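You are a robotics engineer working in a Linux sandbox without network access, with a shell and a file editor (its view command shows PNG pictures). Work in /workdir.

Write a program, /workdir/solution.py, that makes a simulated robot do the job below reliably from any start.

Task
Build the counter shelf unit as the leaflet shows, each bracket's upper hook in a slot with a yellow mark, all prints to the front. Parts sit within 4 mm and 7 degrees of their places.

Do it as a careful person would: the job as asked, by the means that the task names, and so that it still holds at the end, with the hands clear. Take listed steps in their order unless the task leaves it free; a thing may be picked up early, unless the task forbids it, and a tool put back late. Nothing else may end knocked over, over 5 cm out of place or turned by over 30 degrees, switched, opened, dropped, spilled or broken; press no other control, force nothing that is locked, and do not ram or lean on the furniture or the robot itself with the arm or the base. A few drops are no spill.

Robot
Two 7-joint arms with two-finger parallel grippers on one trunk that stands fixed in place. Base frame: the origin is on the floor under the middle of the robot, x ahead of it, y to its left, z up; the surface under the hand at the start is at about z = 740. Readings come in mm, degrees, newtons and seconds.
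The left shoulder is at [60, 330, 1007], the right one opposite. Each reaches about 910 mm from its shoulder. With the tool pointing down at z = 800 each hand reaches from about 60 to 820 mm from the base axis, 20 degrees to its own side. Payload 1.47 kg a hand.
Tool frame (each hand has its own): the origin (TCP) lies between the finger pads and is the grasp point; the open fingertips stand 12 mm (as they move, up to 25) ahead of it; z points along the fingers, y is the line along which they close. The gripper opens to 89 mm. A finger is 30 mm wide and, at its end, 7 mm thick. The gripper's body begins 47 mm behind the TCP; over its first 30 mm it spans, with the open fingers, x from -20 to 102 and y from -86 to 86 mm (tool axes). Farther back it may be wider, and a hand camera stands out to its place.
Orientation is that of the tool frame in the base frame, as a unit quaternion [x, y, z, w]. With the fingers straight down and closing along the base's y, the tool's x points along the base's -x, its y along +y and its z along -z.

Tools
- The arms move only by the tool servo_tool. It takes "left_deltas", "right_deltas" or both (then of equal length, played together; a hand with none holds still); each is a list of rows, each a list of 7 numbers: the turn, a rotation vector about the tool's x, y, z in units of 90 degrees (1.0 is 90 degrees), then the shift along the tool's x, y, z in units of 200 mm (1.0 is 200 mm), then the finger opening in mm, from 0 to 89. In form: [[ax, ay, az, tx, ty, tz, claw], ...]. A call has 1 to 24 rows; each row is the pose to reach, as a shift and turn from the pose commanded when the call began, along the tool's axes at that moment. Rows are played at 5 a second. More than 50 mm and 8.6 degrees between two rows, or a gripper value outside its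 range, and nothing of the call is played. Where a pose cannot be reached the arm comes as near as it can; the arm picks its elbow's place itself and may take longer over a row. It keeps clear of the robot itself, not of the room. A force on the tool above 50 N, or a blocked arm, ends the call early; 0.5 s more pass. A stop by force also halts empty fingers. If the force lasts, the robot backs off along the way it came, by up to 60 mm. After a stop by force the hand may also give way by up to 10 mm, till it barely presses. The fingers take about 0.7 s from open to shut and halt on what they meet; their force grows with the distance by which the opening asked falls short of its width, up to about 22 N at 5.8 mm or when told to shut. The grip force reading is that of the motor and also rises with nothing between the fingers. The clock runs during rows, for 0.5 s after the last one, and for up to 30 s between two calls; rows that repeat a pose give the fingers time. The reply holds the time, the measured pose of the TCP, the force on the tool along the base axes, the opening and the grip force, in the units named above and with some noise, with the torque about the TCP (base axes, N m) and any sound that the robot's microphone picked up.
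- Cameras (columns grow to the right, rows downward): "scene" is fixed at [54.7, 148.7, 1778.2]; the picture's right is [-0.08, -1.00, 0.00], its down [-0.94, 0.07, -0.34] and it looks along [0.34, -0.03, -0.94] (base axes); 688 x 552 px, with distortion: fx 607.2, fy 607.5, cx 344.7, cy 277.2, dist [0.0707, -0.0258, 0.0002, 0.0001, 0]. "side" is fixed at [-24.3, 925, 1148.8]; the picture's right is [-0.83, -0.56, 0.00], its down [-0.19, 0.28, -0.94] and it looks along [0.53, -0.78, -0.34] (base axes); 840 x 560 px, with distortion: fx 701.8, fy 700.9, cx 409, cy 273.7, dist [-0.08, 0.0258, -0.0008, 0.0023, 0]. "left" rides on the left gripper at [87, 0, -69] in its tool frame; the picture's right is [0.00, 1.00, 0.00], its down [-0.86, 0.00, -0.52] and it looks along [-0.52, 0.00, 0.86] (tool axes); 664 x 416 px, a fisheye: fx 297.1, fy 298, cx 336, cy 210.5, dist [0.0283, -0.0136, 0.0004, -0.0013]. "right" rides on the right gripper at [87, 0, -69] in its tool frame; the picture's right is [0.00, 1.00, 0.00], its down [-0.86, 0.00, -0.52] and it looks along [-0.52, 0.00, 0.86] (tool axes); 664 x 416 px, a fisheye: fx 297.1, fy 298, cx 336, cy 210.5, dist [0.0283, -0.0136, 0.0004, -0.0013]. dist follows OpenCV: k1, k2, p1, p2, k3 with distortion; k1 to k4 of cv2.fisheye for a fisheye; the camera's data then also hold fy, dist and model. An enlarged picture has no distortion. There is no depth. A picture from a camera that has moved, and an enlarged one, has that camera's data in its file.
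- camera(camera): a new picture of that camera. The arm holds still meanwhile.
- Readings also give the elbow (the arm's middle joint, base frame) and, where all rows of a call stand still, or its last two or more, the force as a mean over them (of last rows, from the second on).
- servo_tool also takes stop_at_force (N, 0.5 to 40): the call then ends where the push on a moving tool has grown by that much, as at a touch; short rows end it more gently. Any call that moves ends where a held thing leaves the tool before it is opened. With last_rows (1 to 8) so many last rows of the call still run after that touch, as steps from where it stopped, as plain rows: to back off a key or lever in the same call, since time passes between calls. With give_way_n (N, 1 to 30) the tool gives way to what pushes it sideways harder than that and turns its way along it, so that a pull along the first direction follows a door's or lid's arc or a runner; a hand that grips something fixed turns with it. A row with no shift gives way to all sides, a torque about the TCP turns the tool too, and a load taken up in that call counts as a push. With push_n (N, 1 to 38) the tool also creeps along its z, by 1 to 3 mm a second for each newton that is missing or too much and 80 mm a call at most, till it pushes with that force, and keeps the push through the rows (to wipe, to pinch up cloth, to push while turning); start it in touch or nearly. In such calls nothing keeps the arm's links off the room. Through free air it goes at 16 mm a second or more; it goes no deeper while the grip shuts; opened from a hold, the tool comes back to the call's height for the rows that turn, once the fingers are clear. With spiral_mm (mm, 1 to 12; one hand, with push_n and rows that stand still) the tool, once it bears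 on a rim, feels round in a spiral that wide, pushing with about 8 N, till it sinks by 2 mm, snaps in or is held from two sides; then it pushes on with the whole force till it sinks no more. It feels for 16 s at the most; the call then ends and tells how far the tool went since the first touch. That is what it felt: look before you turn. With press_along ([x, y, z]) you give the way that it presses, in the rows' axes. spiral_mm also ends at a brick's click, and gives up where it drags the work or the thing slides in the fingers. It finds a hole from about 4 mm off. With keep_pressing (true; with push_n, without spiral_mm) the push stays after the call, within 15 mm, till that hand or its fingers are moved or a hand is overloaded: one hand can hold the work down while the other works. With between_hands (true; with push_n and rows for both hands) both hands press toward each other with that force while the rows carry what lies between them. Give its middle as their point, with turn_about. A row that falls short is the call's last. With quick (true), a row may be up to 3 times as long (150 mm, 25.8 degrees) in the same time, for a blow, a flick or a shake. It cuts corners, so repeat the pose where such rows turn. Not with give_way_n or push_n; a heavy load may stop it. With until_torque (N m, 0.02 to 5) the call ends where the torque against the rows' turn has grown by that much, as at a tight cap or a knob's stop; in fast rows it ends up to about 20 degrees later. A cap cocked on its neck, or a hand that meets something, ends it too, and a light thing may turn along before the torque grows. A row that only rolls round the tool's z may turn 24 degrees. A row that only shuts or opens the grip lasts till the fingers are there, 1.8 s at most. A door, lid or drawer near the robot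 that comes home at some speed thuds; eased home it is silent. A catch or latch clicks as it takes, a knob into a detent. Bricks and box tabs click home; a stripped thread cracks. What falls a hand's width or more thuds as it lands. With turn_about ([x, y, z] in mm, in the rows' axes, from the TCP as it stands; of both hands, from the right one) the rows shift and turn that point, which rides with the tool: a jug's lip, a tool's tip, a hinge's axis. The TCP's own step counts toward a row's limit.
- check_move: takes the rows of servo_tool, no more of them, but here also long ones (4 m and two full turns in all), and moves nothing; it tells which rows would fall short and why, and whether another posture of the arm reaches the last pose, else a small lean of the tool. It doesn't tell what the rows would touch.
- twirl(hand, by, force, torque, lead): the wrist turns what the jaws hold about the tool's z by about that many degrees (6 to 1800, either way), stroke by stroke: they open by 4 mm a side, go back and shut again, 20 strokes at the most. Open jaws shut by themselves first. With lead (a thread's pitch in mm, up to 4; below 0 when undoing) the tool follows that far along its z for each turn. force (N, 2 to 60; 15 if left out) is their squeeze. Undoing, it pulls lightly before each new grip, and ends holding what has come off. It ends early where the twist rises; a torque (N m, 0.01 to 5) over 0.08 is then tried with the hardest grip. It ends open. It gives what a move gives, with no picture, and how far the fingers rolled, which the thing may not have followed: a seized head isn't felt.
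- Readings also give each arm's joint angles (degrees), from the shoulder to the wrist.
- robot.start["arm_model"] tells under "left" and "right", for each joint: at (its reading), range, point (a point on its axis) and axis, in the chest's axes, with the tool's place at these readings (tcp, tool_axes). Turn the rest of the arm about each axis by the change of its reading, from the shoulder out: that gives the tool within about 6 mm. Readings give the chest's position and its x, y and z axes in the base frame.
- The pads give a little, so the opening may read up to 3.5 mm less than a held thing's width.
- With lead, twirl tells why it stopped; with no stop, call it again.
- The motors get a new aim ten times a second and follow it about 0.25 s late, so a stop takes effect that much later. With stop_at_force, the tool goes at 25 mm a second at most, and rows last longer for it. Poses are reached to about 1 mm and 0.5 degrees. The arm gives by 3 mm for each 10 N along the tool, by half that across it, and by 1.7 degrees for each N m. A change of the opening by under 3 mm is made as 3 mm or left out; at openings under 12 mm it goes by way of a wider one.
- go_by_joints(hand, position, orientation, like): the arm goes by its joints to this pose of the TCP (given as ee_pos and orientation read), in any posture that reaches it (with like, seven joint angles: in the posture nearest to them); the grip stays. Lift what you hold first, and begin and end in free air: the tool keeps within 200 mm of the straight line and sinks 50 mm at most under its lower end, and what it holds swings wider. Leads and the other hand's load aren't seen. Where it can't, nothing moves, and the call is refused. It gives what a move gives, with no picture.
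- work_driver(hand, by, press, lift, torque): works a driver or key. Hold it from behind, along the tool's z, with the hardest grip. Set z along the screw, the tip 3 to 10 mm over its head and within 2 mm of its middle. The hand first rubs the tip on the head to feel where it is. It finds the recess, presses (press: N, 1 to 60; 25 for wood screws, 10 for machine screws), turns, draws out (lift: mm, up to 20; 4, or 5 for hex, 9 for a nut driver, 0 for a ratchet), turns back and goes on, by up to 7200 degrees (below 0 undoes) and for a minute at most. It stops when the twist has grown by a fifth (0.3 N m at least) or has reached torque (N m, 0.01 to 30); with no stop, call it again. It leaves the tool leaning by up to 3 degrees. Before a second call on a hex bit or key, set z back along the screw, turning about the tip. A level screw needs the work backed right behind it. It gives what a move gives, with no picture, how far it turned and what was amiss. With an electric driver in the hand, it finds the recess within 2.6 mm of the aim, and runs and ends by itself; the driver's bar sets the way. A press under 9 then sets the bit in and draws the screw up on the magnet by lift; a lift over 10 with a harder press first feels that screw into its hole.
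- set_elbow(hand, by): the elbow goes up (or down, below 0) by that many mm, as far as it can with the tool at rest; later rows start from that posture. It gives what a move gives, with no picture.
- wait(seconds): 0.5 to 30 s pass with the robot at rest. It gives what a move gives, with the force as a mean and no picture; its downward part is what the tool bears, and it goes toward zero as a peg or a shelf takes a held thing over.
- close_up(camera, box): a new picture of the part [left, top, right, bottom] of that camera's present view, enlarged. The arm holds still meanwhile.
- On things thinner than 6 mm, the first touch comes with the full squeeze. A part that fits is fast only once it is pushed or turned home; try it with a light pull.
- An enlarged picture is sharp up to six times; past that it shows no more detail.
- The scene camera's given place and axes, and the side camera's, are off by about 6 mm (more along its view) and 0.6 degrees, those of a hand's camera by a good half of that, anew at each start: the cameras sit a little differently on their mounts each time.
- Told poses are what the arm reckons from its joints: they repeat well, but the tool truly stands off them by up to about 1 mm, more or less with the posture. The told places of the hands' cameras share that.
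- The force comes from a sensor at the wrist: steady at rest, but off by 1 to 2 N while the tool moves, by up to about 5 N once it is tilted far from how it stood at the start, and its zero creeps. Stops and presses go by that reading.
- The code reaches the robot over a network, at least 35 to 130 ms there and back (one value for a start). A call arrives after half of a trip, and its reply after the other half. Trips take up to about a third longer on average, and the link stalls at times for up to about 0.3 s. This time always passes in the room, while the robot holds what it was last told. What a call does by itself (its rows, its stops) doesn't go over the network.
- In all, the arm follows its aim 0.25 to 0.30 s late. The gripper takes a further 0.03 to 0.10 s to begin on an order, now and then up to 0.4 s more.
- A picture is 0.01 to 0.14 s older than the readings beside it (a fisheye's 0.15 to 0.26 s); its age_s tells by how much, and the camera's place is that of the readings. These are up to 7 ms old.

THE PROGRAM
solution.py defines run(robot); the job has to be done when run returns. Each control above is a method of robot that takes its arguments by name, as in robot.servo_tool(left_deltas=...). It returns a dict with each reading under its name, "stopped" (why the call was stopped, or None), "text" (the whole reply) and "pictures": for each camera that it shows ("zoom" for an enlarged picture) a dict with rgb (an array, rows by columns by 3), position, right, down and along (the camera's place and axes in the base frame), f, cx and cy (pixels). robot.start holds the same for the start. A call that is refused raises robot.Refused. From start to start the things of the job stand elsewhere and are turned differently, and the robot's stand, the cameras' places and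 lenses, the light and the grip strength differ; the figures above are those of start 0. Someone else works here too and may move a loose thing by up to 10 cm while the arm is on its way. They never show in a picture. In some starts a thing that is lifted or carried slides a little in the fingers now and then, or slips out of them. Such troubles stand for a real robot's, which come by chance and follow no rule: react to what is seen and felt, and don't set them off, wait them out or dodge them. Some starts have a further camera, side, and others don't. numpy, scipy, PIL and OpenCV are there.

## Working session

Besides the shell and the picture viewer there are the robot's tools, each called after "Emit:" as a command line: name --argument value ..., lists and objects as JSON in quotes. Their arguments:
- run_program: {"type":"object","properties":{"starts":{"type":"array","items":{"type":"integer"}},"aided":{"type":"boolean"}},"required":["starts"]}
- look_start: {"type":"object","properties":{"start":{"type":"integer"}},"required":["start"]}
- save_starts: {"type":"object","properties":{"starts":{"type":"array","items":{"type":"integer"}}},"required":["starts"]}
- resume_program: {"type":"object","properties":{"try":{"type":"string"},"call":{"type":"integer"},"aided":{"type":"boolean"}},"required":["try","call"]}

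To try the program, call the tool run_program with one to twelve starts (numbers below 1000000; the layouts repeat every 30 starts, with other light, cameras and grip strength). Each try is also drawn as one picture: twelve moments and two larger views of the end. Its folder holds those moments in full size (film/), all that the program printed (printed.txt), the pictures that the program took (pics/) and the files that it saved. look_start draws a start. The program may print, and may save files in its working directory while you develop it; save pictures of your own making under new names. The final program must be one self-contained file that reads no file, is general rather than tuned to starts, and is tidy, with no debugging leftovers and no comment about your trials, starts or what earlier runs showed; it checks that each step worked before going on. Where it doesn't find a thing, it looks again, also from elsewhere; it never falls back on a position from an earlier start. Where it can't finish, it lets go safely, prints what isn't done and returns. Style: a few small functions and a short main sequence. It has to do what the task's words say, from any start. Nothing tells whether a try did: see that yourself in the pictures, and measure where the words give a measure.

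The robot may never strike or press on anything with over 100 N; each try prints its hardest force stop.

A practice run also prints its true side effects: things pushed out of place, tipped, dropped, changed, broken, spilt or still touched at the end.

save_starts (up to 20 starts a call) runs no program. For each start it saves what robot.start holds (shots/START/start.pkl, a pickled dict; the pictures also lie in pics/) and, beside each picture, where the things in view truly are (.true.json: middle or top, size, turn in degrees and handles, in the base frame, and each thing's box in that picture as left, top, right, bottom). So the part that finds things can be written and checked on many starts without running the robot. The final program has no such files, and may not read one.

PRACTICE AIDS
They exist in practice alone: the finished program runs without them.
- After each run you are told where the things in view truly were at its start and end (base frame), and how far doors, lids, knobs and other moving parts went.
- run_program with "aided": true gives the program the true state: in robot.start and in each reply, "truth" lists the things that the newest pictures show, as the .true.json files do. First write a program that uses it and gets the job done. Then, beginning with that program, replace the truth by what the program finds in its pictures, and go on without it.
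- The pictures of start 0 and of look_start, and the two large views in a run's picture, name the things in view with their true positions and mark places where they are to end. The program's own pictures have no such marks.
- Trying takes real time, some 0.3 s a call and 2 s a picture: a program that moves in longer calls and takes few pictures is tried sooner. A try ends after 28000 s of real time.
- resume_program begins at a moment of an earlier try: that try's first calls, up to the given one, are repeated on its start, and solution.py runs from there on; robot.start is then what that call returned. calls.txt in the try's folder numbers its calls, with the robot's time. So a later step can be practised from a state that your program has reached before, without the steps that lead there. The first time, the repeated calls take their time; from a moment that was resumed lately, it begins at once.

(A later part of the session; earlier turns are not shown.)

```bash
cd /workdir; ls; wc -l src/*
```

```text
b.sh
old
pics
runs
shots
solution.py
src
src_022
start0
w
    74 src/a_head.py
   145 src/b_shapes.py
   184 src/c_fit.py
   193 src/d_hand.py
   128 src/e_plan.py
   344 src/f_find.py
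   268 src/g_bench.py
   306 src/h_grasp.py
   373 src/i_work.py
    64 src/j_job.py
  2079 total
```

```bash
cd /workdir; cat src/f_find.py src/g_bench.py
```

```text
# ---------------------------------------------------------------- finding parts on the table

PARTS = {"shelf": 2, "panel": 2, "fence": 3, "divider": 4, "bracket": 4, "header": 1, "upright": 2}
RACKS = {"plate rack": 1, "small rack": 1, "holder": 1}
TINTS = {"base": (-1.5, 0, 1), "upright": (-1.5, 0, 0.7), "shelf": (-6, 0, 6.3), "header": (-2, 3, -1), "fence": (-1, 3, -2),
         "panel": (-1, 0, 2), "divider": (-2, 0, 2), "bracket": (1.5, -2.5, 1), **dict.fromkeys(RACKS, (3, 0, -3)),
         "deep blue": (-0.5, -2.5, 2.8)}
ON_WHITE = {"panel": "holes", "divider": "deep blue"}      # what tells these parts from the pale ones that they may fall onto

# How parts rest: length and width of a level section, its heights over the table, the part's pose under its middle
STANCES = {
    "base": [(240, 18, [41], pose())],
    "upright": [(21, 21, [70, 100, 150, 200, 225], pose())],
    "shelf": [(223, 92, [15], pose())],
    "fence": [(190, 3, [33], pose(z=6))],
    "panel": [(187, 3, [100], pose(z=6))],
    "divider": [(66, 3, [41], pose(z=4))],
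    "bracket": [(82, 3, [44], pose(46.4, 0, 46))],
    "header": [(240, 4, [70], pose(z=2)), (240, 55, [15], pose(0, 44, 12, rx=90)), (240, 55, [15], pose(0, -44, 12, rx=-90))],
    "plate rack": [(300, 210, [18], pose())], "small rack": [(252, 115, [22], pose())], "holder": [(244, 50, [18], pose())],
}


def likeness(view, cue):
    """For each pixel, how much more of a tint, or of small holes, it shows than the table, up to 1; and how well it is lit."""
    table = view.project(np.mgrid[230:850:15, -450:520:15, TABLE:TABLE + 1].reshape(3, -1).T).astype(int)
    shown = np.zeros(view.rgb.shape[:2], np.uint8)
    shown[tuple(table.clip(0, np.subtract(shown.shape[::-1], 1)).T[::-1])] = 1
    colours = np.log(view.rgb + 0.1 * np.median(view.rgb) + 2)
    colours -= np.median(colours[shown * uncovered(view, []) > 0], 0)
    light = (0.1 + cv2.blur(np.float32(colours[..., 0] > -0.5), (65, 65))) ** 3
    return np.tanh(250 * holes(colours.mean(-1)) if cue == "holes" else colours @ np.float32(TINTS[cue])).clip(-0.1), light


def holes(grey):
    """How densely a picture is strewn with dark dots on a pale ground."""
    ways = [way for way in itertools.product((-1, 0, 1), repeat=2) if any(way)]
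    ground = np.max([np.min([np.roll(grey, np.multiply(way, far), (0, 1)) for way in ways], 0) for far in (2, 3)], 0)
    dots = (ground - grey - 0.02).clip(0, 0.1) * (ground > -0.4)
    return cv2.morphologyEx(cv2.GaussianBlur(dots, (0, 0), 3), cv2.MORPH_OPEN, np.ones((7, 7)))


def uncovered(view, things):
    """A mask of the picture without its rim, the fingers and the things."""
    mask, lens = np.zeros(view.rgb.shape[:2], np.uint8), view.picture
    cv2.circle(mask[4:-4, 4:-4], (int(lens["cx"]), int(lens["cy"])), int(1.07 * lens["f"]), 1, -1)
    for place, boxes in [*view.blocks[:-1], *((t.pose, t.shape.boxes) for t in things)]:
        for low, high in boxes:
            spots = view.project(apply(place, skin([(low - 2, high + 2)], 30)))
            cv2.fillConvexPoly(mask, cv2.convexHull(np.int32(spots)), 0)
    return mask


class Atlas:
    """Survey pictures thrown onto level planes, where whatever has that height coincides in all of them."""

    CELL, HALF, MIDDLE = 3.0, 210, (530, 90)

    def __init__(self, views, cue, masked=()):
        self.layers = []
        for view in views:
            like, light = likeness(view, cue)
            weight = light * uncovered(view, masked)
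            self.layers.append((view, np.dstack([like * weight, weight])))

    def plane(self, height):
        """How much each spot at a height over the table looks like the part.  Near views count most."""
        steps = np.arange(-self.HALF, self.HALF) * self.CELL
        x, y = np.meshgrid(steps + self.MIDDLE[0], steps + self.MIDDLE[1])
        points, total = np.dstack([x, y, np.full_like(x, TABLE + height)]), np.float32([0, 0.2])
        for view, layer in self.layers:
            far = np.float32(norm(points - view.camera()[:3, 3], axis=-1, keepdims=True))
            total = total + view.sample(layer, view.project(points)) * (500 / far.clip(380)) ** 4
        return total[..., 0] / total[..., 1]

    def guesses(self, length, width, heights, count):
        """The frames on the table in which a rectangle of the part's colour stands out most, with scores."""
        tint = np.mean([self.plane(height) for height in heights], 0)
        found = []
        for yaw in np.arange(0, 180, max(2, 500 // length)):
            turn = cv2.getRotationMatrix2D((self.HALF, self.HALF), float(yaw), 1)
            score = standing_out(cv2.warpAffine(tint, turn, tint.shape), round(length / self.CELL), round(width / self.CELL))
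            for row, column in np.argwhere((score == cv2.dilate(score, np.ones((7, 7)))) & (score > 0.06)):
                place = pose(*self.MIDDLE, TABLE, rz=yaw)
                place[:3, 3] = apply(place, [(column - self.HALF) * self.CELL, (row - self.HALF) * self.CELL, 0])
                if 205 < place[0, 3] < 900 and -420 < place[1, 3] < 620:
                    found.append((score[row, column], place))
        best = []
        for score, place in sorted(found, key=lambda f: -f[0]):
            if len(best) < count and all(np.any(np.abs(apply(inv(b), place[:3, 3])[:2]) > (length / 2 + 8, width / 2 + 12))
                                         for _, b in best):
                best.append((score, place))
        return best


def standing_out(image, length, width):
    """By how much a rectangle about each pixel exceeds its four borders."""
    third = cv2.blur(image, (length // 3 | 1, width | 1))
    thirds = [np.roll(third, k * (length // 3), 1) for k in (-1, 0, 1)]
    side, end = cv2.blur(image, (length | 1, 3)), cv2.blur(image, (3, width | 1))
    borders = [np.roll(side, s * (width // 2 + 3), 0) for s in SIDES] + [np.roll(end, s * (length // 2 + 3), 1) for s in SIDES]
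    worst = np.max([np.minimum(*pair) for pair in itertools.combinations(borders, 2)] if width > 6 else borders, 0)
    return (np.mean(thirds, 0) + np.min(thirds, 0) - np.mean(borders, 0) - worst) / 2


def hiders(thing, things):
    """What may hide a thing: all the others, but for another guess at the same thing."""
    return [t for t in things if t.kind != thing.kind or norm(t.middle() - thing.middle()) > 12]


def at_rest(thing):
    """Whether a thing stands or lies on the table in one of its usual ways."""
    return any(norm(thing.pose[2, :3] - stance[2, :3]) < 0.13 and abs(thing.pose[2, 3] - TABLE - stance[2, 3]) < 6
               for *_, stance in STANCES.get(thing.kind, ()))


def scope(thing, shift):
    """How far off a thing may be that lies anyhow, in its own axes."""
    size = np.diff(thing.shape.bounds, axis=0)[0]
    return np.r_[shift, shift, shift, np.minimum(np.degrees(2 * shift / np.sqrt(size @ size - size ** 2)), 3 * shift)]


def leeway(thing, shift, turn):
    """How far off a loose thing may be, in its own axes."""
    if not at_rest(thing):
        return scope(thing, shift)
    upward = np.abs(thing.pose[2, :3]) > 0.8
    rise, lean = {"header": (5, 3), "panel": (0.7, (2.5, 0.3, 1)), "fence": (0.7, (1.5, 0.3, 1)),
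                  "divider": (0.7, (1.5, 0.4, 1)), "bracket": (0.7, (1.5, 0.7, 1))}.get(thing.kind, (0.7, 0.3))
    return np.r_[np.where(upward, rise, shift), np.where(upward, turn, lean)]


def nearest_views(views, thing, count):
    points = apply(thing.pose, skin([thing.shape.bounds], 40))
    return sorted(views, key=lambda v: -v.sees(points, []).mean() ** 2 / norm(v.camera()[:3, 3] - thing.middle()))[:count]


def overlap(a, b):
    """Whether the middle of either thing lies within the other."""
    return any(gaps(apply(inv(t.pose), [u.middle()]), t.shape.bounds[None])[0] < 8 for t, u in ((a, b), (b, a)))


def rivals(a, b):
    """Whether two things cannot both be there."""
    return overlap(a, b) and (a.kind == b.kind or at_rest(a) and at_rest(b) and (a.kind in RACKS) == (b.kind in RACKS))


def best_apart(found, count, known):
    """Of things with their merits, the best few that are good enough and lie clear of each other and of those known."""
    chosen = []
    for merit, thing in sorted(found, key=lambda f: -f[0]):
        if merit > 0.5 and not any(rivals(thing, other) for other in known + chosen):
            chosen.append(thing)
            thing.merit = merit  #D
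    return chosen[:count]


def find_resting(views, kind, count, known):
    """Things of a kind that rest in the usual way, with their merits; the search goes on until so many are sure."""
    atlas, found = Atlas(views, kind), []
    guesses = [(rank, score, place, stance) for *section, stance in STANCES[kind]
               for rank, (score, place) in enumerate(atlas.guesses(*section, count + 14))]
    for rank, score, place, stance in sorted(guesses, key=lambda g: g[0]):
        if rank > count + 1 and len(best_apart([f for f in found if f[0] > 0.6], count, known)) == count:
            break
        for turn in range(0, 360, {"upright": 45, "base": 180, "shelf": 180, "bracket": 180, "header": 180}.get(kind, 360)):
            guess = Thing(kind, place @ pose(rz=turn) @ stance)
            if not any(rivals(guess, other) for other in known):
                spread = leeway(guess, 7, 12) if kind == "upright" else leeway(guess, 4, 2)
                thing = fit(guess, nearest_views(views, guess, 5), hiders(guess, known), spread)
                found.append((thing.match + 0.5 * score, thing))
    return found


@functools.cache
def stencil(kind):
    """Points on a part's middle plane, from its middle: the first half on the part, the second half just round it."""
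    low, high = SHAPES[kind].bounds
    flat = np.arange(3) != (high - low).argmin()
    points = RANDOM.uniform(low - 10, high + 10, (4000, 3))
    gap = gaps(points[:, flat], SHAPES[kind].boxes[..., flat])
    return (np.vstack([points[(gap < -0.5) & (gap > -18)][:90], points[(gap > 3) & (gap < 10)][:90]]) - (low + high) / 2) * flat


def climb(score, middles, turns):
    """Improve many poses by small random steps, and drop the worst of them as it goes.  Gives them best first."""
    merit, count = score(middles, turns), len(middles)
    for stage in range(150):
        size = RANDOM.choice([0.15, 0.4, 1.0], (len(merit), 1)) * 0.99 ** stage
        moved = middles + RANDOM.normal(size=middles.shape) * 14 * size
        turned = Rotation.from_rotvec(RANDOM.normal(size=middles.shape) * 0.45 * size).as_matrix() @ turns
        tried = score(moved, turned)
        better = tried > merit
        middles[better], turns[better], merit[better] = moved[better], turned[better], tried[better]
        keep = np.argsort(-merit)[:int(count * 0.985 ** stage)]
        middles, turns, merit = middles[keep], turns[keep], merit[keep]
    return zip(merit, middles, turns)


def stray_guesses(atlas, earlier, kind, relief, count):
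    """Poses, resting anyhow on the known things, in which a part's colour is new since the earlier atlas; with scores."""
    step, points = np.array([atlas.CELL, atlas.CELL, 6.0]), stencil(kind)
    corner = np.r_[np.subtract(atlas.MIDDLE, atlas.HALF * atlas.CELL), TABLE]
    volume = np.dstack([np.float16(atlas.plane(h) - earlier.plane(h).clip(0)).T for h in np.arange(48) * step[2]])

    def score(middles, turns):
        spots = points @ turns.transpose(0, 2, 1) + middles[:, None]
        cells = np.int16((spots - corner) / step + 0.5).clip(0, np.subtract(volume.shape, 1))
        on, beside = np.split(np.float32(volume[cells[..., 0], cells[..., 1], cells[..., 2]]), 2, 1)
        body = spots[:, :len(points) // 2]
        hover = relief.headroom(body[:, ::2])[1].min(1) - np.ptp(SHAPES[kind].bounds, axis=0).min() / 2
        unlikely = 0.006 * hover.clip(0) + 0.02 * (TABLE - body[..., 2].min(1)).clip(0) + (middles[:, 0] < 210)
        return on.mean(1) - 0.5 * on.std(1) - 0.6 * beside.mean(1) - unlikely

    spots = RANDOM.uniform((210, -420, TABLE), (900, 620, TABLE + 280), (400000, 3))
    odds = np.float64(volume[tuple(np.int16((spots - corner) / step).T)]).clip(0.02) ** 3
    odds *= np.exp(-np.abs(relief.headroom(spots)[1]) / 40)
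    best = []
    for merit, middle, turn in climb(score, RANDOM.choice(spots, 3000, p=odds / odds.sum()), Rotation.random(3000, RANDOM).as_matrix()):
        guess = Thing(kind, frame(middle, turn.T) @ pose(*-SHAPES[kind].bounds.mean(0)))
        if len(best) < count and all(distance(guess, other) > 18 for _, other in best):
            best.append((merit, guess))
    return best


def distance(a, b):
    """How far apart the bounds of two things lie, whichever way round they are."""
    return norm(a.corners()[:, None] - b.corners(), axis=-1).min(1).max()


def flips(kind):
    """The turns that bring a part nearly onto itself; those of the first half keep its top up."""
    middle = pose(*SHAPES[kind].bounds.mean(0))
    axis = pose(-87.5, 0, -6, ry=10.8) if kind == "bracket" else middle
    return [axis @ pose(rx=over) @ inv(axis) @ middle @ pose(rz=turn) @ inv(middle)
            for over in (0, 180) for turn in range(0, 360, 90 if kind == "upright" else 180)]


def face(thing):
    """Points on a part's middle plane."""
    return apply(thing.pose, np.split(stencil(thing.kind), 2)[0] + thing.shape.bounds.mean(0))


def sunk(thing, others):
    """A penalty for a pose that reaches into the table, or into a rack otherwise than by its slot."""
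    points = apply(thing.pose, thing.shape.edges[:, 0])
    racks = [t for t in others if t.kind in RACKS and not at_rest(thing)]
    buried = sum(np.mean(gaps(apply(inv(t.pose), points.clip((0, -np.inf, TABLE + 8))), t.shape.boxes) < -3) for t in racks)
    return 0.03 * max(0, TABLE - 2 - np.percentile(points[:, 2], 15)) + 0.4 * buried


def credit(thing, views, others):
    """How well the views bear out a fitted part, by its edges and by how much of it shows in its colour."""
    points = face(thing)
    seen = np.array([view.sees(points, others) for view in views])
    colours = np.log(np.vstack([view.sample(view.rgb, view.project(points[None])) for view in views]) + 6)
    tinted = np.where(seen, np.tanh(colours @ TINTS[thing.kind] - 0.5).clip(0), 0.2 * seen.any(0))
    return thing.match + 0.35 * tinted.mean() - sunk(thing, others)


def locate(thing, views, others, spread, lifts=()):
    """Fit a held part where it is expected or, if the views clearly say so, about so much higher or far off."""
    def merit(found):
        return credit(found, views, others) + 0.06 * (found is best)

    best = fit(thing, views, others, spread)
    best = max([best, *(fit(Thing(thing.kind, pose(z=up) @ thing.pose), views, others, 2 * spread) for up in lifts)], key=merit)
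    for wider in (5, 10, 10):
        best = max(best, fit(thing, views, others, wider * spread), key=merit)
        if best.match > FOUND + 0.05:
            break
    return best


def puzzle_out(part, views, others, rounds):
    """The pose of a part that lies anyhow, by fits from a guess that is lowered, turned over and jolted at random."""
< truncated lines 278-333 >
...s.append(np.percentile(norm(colours - cv2.blur(colours, (35, 1)), axis=-1)[seen], 90))
    return 1.5 * np.clip(np.mean(strengths) - 0.26, -0.2, 0.2) if strengths else 0.0


def yellowness(post, views, others):
    """How yellow the front of an upright shows round each slot."""
    marks = [post.marks]
    for colours, seen in (face_colours(post, view, others) for view in views):
        yellow = colours @ [0.5, 0.5, -1]
        yellow = (yellow - np.median(yellow)) * seen
        marks.append([np.percentile(yellow[:, np.abs(FACES["upright"][0] - z) < 9], 85) for z in SLOTS])
    return np.max(marks, 0)

# ---------------------------------------------------------------- the bench

SURVEY = [(380, -300, 0), (610, -280, 0), (600, -30, 0), (380, -50, 0), (170, -170, 60),
          (380, 460, 0), (610, 430, 0), (610, 170, 0), (380, 200, 0), (170, 130, -60)]
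NEAR_EDGE = np.array([(0, -400, 0), (0, 400, 0)])
GAZES = np.array([pose(rz=side) @ pose(rx=roll) @ tool_pose((0, 0, 0), 0, lean)
                  for side in range(0, 360, 20) for lean in range(-40, 71, 10) for roll in (-30, -15, 0, 15, 30)])


class Bench:
    """The hands, and what is known of the things before them."""

    def __init__(self, robot):
        self.hands = [Hand(robot, "left"), Hand(robot, "right")]
        self.hands[0].mate, self.hands[1].mate = self.hands[::-1]
        self.loose, self.built, self.fixed = [], [], []
        self.area, self.floor, self.outset = NEAR_EDGE, TABLE + POST_TOP, None

    def things(self):
        return self.loose + self.built + self.fixed

    def holder(self):
        return next((hand for hand in self.hands if hand.load), None)

    def missing(self, counts):
        """How many things of each kind are not accounted for."""
        there = [t.kind for t in self.things() + [hand.load for hand in self.hands if hand.load]]
        return {kind: count - there.count(kind) for kind, count in counts.items() if count > there.count(kind)}

    def relief(self, hand=None, without=None):
        """What a hand has to keep clear of; that takes in the other hand while it holds something."""
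        afloat = apply(hand.mate.pose, hand.mate.points()) if hand and hand.mate.load else None
        return Relief([t for t in self.things() if t is not without], self.area, self.floor, afloat)

    def travel(self, hand, goal):
        """Bring a hand through free air to a pose, or as near as it gets; by way of home if its posture hinders it."""
        fresh = goal is hand.home
        for _ in range(2):
            path = route(hand, goal, self.relief(hand))
            sure = len(path) < 4 or hand.can_follow(path)
            if not sure and not fresh:
                self.park(hand)
                path, fresh = route(hand, goal, self.relief(hand)), True
                sure = hand.can_follow(path)
            arrived = hand.play(path) if sure else hand.pick_way(path)
            if hand.stopped:
                raise Trouble("the hand was stopped on its way")
            hand.raise_elbow()
            if arrived:
                break
            print("   short", hand.name, vector(inv(goal) @ hand.pose).round(), hand.joints)  #D

    def withdraw(self, hand, way, least=0):
        """Draw a hand back in a straight line until it is clear."""
        poses = [pose(*way * (least + more)) @ hand.pose for more in range(0, 200, 10)]
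        merit = crowding(hand, poses, hand.points(), self.relief(hand)).clip(1) + 5 * (strain(hand, poses) > 1)
        hand.move(poses[merit.argmin()], 5, stop_at_force=12)

    def park(self, hand):
        if norm(vector(inv(hand.home) @ hand.pose)) > 10:
            self.travel(hand, hand.home)
            self.unwind(hand)

    def unwind(self, hand):
        """Get an arm that has wound itself up back into its usual posture, by stages if need be."""
        for attempt in range(200):
            off = np.subtract(hand.POSTURE, hand.joints)
            if np.abs(off).max() < (10 if attempt else 75):
                break
            joints = hand.joints + off * (RANDOM.choice([0, 0.3, 0.6, 1], 7) if attempt % 3 else 1)
            path = np.array([hand.reckon(stage) for stage in np.linspace(hand.joints, joints, 20)])
            aloft = gaps(path[2:, :3, 3], box((150, 650), 800, (1060, 1550))[None]).max() < 0
            if aloft and not crowding(hand, path[2:], hand.points(), self.relief(hand)).any():
                print("  unwind", hand.name, hand.joints, joints.round())  #D
                hand.swing(joints)

    def retreat(self):
        """Draw both hands back from whatever they are at and park them, an empty one first."""
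        hands = sorted(self.hands, key=lambda hand: (bool(hand.load), -hand.pose[2, 3]))
        for hand in hands:
            self.withdraw(hand, -hand.pose[:3, 2] if hand.mate.load else UP)
        for hand in hands:
            self.park(hand)

    def go(self, hand, goal):
        """Travel, with the other hand out of the way."""
        self.park(hand.mate)
        self.travel(hand, goal)

    def overview(self, shift=0.0):
        """Pictures of the table from above, each taken by the free hand that gets there more easily."""
        views = []
        for x, y, side in SURVEY:
            goal = tool_pose((x - abs(shift) / 2, y + shift, 1160), side, 25)
            hand = min(self.hands, key=lambda h: (bool(h.load), -h.side * y))
            if hand.side * y > 0 or strain(hand, goal)[0] < 0.9:
                hand.claw = 89.0
                self.go(hand, goal)
                views.append(hand.look())
        return views

    def gaze(self, hand, target, azimuth, slope, side=None, mate_path=None):
        """An easy pose whose camera sees a point from about the given direction, or None."""
        relief, points = self.relief(), hand.points()
        for steeper, far in sorted(itertools.product((0, 10, 20, 30), (280, 340, 410, 480)), key=lambda c: 8 * c[0] + c[1]):
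            back = (pose(rz=azimuth) @ pose(ry=-min(slope + steeper, 88)))[:3, 0]
            sight = -back @ GAZES[:, :3, :3] @ CAMERA[:3, :3]
            framed = (np.abs(sight[:, 0]) < 0.45) & (sight[:, 1] > -0.4) & (sight[:, 1] < 0.03) & (sight[:, 2] > 0)
            poses, sight = GAZES[framed], sight[framed]
            poses[:, :3, 3] = target + far * back - poses[:, :3, :3] @ CAMERA[:3, 3]
            turn, effort = poses[:, :3, 0] @ (hand.pose if side is None else pose(rz=side))[:3, 0], strain(hand, poses)
            cost = 2 * effort + (3 if side is not None else 0.5) * (1 - turn) + poses[:, 2, 2] - 6 * sight[:, 2]
            good = (effort < 0.8) & (np.abs(hand.posture(poses)[4]) < 160)
            good &= arm_gap(hand, poses, hand.mate.home if mate_path is None else mate_path) > 240
            best = poses[good][np.argsort(cost[good])[:25]]
            best = best[crowding(hand, best, points, relief) == 0] if len(best) else best
            if len(best):
                return best[0]
        return None

    def close_ups(self, thing):
        """Close-ups of a thing by the nearer free hand: from its two sides, and a third if it does not rest as usual."""
        hand = min(self.hands, key=lambda h: (bool(h.load), norm(thing.middle() - h.shoulder) - 60 * h.side))
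        count, margin, share = (2, 0, 0.15) if at_rest(thing) else (3, 15, 0.5)
        goals = (self.gaze(hand, thing.middle(), heading(thing.pose[:3, 1]) + turn, slope)
                 for slope in (50, 72) for turn in (20, 200, -70, 110, -30, 150))
        distinct = {goal.tobytes(): goal for goal in goals if goal is not None}.values()
        others, views = hiders(thing, self.things()), []
        for goal in sorted(distinct, key=lambda goal: -min(hand.view(goal).sees(face(thing), others).mean(), share))[:count]:
            self.go(hand, goal)
            views.append(hand.look(thing.corners(margin)))
        if not views:
            raise Lost(f"the {thing.kind} cannot be looked at")
        return views

    def peer(self, hand, thing, focus, asides=(45, 80)):
        """Close-ups of a thing near some points, from either side of where the hand is, without turning it."""
        start, relief, points = hand.pose, self.relief(hand), hand.points()
        along = unit(np.cross(UP - 0.3 * start[:3, 2], start[:3, 1]))
        axes = np.transpose([along, start[:3, 1], np.cross(start[:3, 1], along)])
        edges = apply(thing.pose, thing.shape.edges.mean(1))
        edges = edges[np.all((edges > focus.min(0) - 1) & (edges < focus.max(0) + 1), 1)][::3]

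        def merit(tool):
            view = hand.view(tool)
            seen = view.sees(edges, [thing, *hiders(thing, self.things())]).mean()
            return seen / norm(view.camera()[:3, 3] - focus.mean(0)) / (1 + norm(tool[:3, 3] - start[:3, 3]) / 300)

        views = []
        for side in SIDES:
            shifts = itertools.product((-130, -65, 0, 65), np.multiply(asides, side), (0, 40, 90))
            poses = np.array([pose(*axes @ shift) @ start for shift in shifts])
            poses = poses[(strain(hand, poses) < 1) & (crowding(hand, poses, points, relief) <= 1)]
            self.travel(hand, max(poses, key=merit, default=start))
            views.append(hand.look(focus))
        self.travel(hand, start)
        return views

    def post_watcher(self, hand, path):
        """Bring the other hand to where it sees, from the side of one finger, what a hand holds along a path."""
        watcher, loads = hand.mate, [Thing(hand.load.kind, tool @ hand.load.pose) for tool in path]
        target = np.mean([load.middle() for load in loads], 0)

        def merit(tool):
            view = watcher.view(tool)
            seen = [view.sees(apply(load.pose, load.shape.edges[::5, 0]), [load, *self.things()]).mean() for load in loads]
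            ray = view.camera()[:3, 3] - target
            return np.mean(seen) * (0.3 + abs(unit(ray) @ hand.pose[:3, 1])) / np.sqrt(norm(ray))

        azimuths = heading(hand.pose[:3, 1]) + np.array([-65, -45, -22, 0, 22, 45, 65]) + RANDOM.uniform(-8, 8)
        poses = [self.gaze(watcher, target, azimuth, 30, mate_path=path) for azimuth in (*azimuths, *azimuths + 180)]
        poses = [tool for tool in poses if tool is not None]
        if poses:
            self.travel(watcher, max(poses, key=merit))


def find_base(views):
    """The base, or None.  It is judged by each picture alone, since the cameras' seats may not be known yet."""
    def merit(base):
        return np.mean([fit(base, [view], [], leeway(base, 4, 2)).match for view in nearest_views(views, base, 5)])

    best = sorted(find_resting(views, "base", 1, []), key=lambda found: -found[0])[:5]
    score, base = max(((merit(base), base) for _, base in best), key=lambda found: found[0], default=(0, None))
    return base if score > FOUND else None


def follow_base(bench, views):
    """If the base has been moved, so has whatever is built on it."""
    base, posts = bench.built[0], bench.built[1:3]
    if bench.built[3:] and all(fit(post, nearest_views(views, post, 5), hiders(post, bench.built), leeway(post, 1, 1)).match > FOUND
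                               for post in posts):
        return
    found = fit(base, nearest_views(views, base, 5), bench.built[1:], leeway(base, 4, 2))
    if found.match < FOUND and (guess := find_base(views)) and distance(guess, base) < 180:
        move = guess.pose @ inv(base.pose)
        riders = [Thing(t.kind, move @ t.pose) for t in bench.built[1:]]
        found = fit(guess, nearest_views(views, guess, 5), riders, leeway(guess, 2, 1))
    if found.match > FOUND and distance(found, base) > 4:
        move = found.pose @ inv(base.pose)
        for thing in bench.built:
            thing.pose = move @ thing.pose


def count_parts(bench, views):
    """Keep the loose things that the views still show and look for the rest; once the work is on, in any position."""
    follow_base(bench, views)
    for thing in list(bench.loose):
        found = fit(thing, nearest_views(views, thing, 5), hiders(thing, bench.things()), leeway(thing, 2, 1))
        if not thing.match or found.match < 0.38 or distance(found, thing) > 6:
            bench.loose.remove(thing)
            print("   gone", thing.kind, found.match, distance(found, thing))  #D
    for kind, count in bench.missing({**RACKS, **PARTS}).items():
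        found = find_resting(views, kind, count, bench.things())
        for cue in sorted({kind, ON_WHITE.get(kind, kind)}) if bench.outset and kind in PARTS else ():
            found += find_strays(views, kind, cue, count, bench.things(), bench.outset)
        bench.loose += best_apart(found, count, bench.loose + bench.built)
    bench.area = np.vstack([bench.area, *(t.corners() for t in bench.built + bench.loose if t.kind not in RACKS)])
    bench.floor = TABLE + POST_TOP * ("upright" in bench.missing(PARTS))
    print([(t.kind[:3], round(t.match, 2), *t.middle().round().astype(int).tolist()) for t in bench.things()], bench.missing(PARTS))  #D


def look_round(bench, views):
    """Count the parts, with more pictures from other places as long as any are missing."""
    for shift in np.array([0, 70, -70]) + (RANDOM.uniform(-25, 25) if bench.outset else 0):
        if shift or not views:
            views += bench.overview(shift)
        count_parts(bench, views)
        if not bench.missing(PARTS):
            break


def seat_camera(bench, hand, views):
    """Learn how a camera sits on its hand by looking at the base from all round."""
    base = Thing("base", bench.built[0].pose)
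    views = [view for view in views if view.hand is hand and view.sees(base.corners(), []).all()]
    away = heading(base.middle() - hand.shoulder)
    for spin, azimuth in ((-130, -150), (-45, -100), (45, 100), (130, 150)):
        goal = bench.gaze(hand, base.middle(), away + azimuth, 65, away + spin)
        if goal is not None:
            bench.go(hand, goal)
            views.append(hand.look(base.corners()))
    calibrate(hand, base, views, bench.loose)
    bench.built[0].pose = base.pose


def take_stock(bench):
    """Find the base, the leaflet and every part: roughly at first, and anew once the cameras' seats are known."""
    for hand in bench.hands:
        hand.shift((0, 0, 1130 - hand.pose[2, 3]))
    views = []
    for shift in (0, 70, -70):
        views += bench.overview(shift)
        if base := find_base(views):
            break
    else:
        raise Trouble("the base is not to be seen")
    bench.built = [base]
    count_parts(bench, views)
    bench.fixed = [find_leaflet(views, base, bench.things())]
    for hand in bench.hands:
        seat_camera(bench, hand, views)
    bench.loose, bench.area = [], NEAR_EDGE
    look_round(bench, views)
    bench.fixed = [find_leaflet(views, base, bench.built + bench.loose)]
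    for part in bench.loose:
        part.inspected = len(symmetries(part.kind)) > 1
    bench.outset = views[:len(SURVEY)], [Thing(t.kind, t.pose) for t in bench.things()]
```

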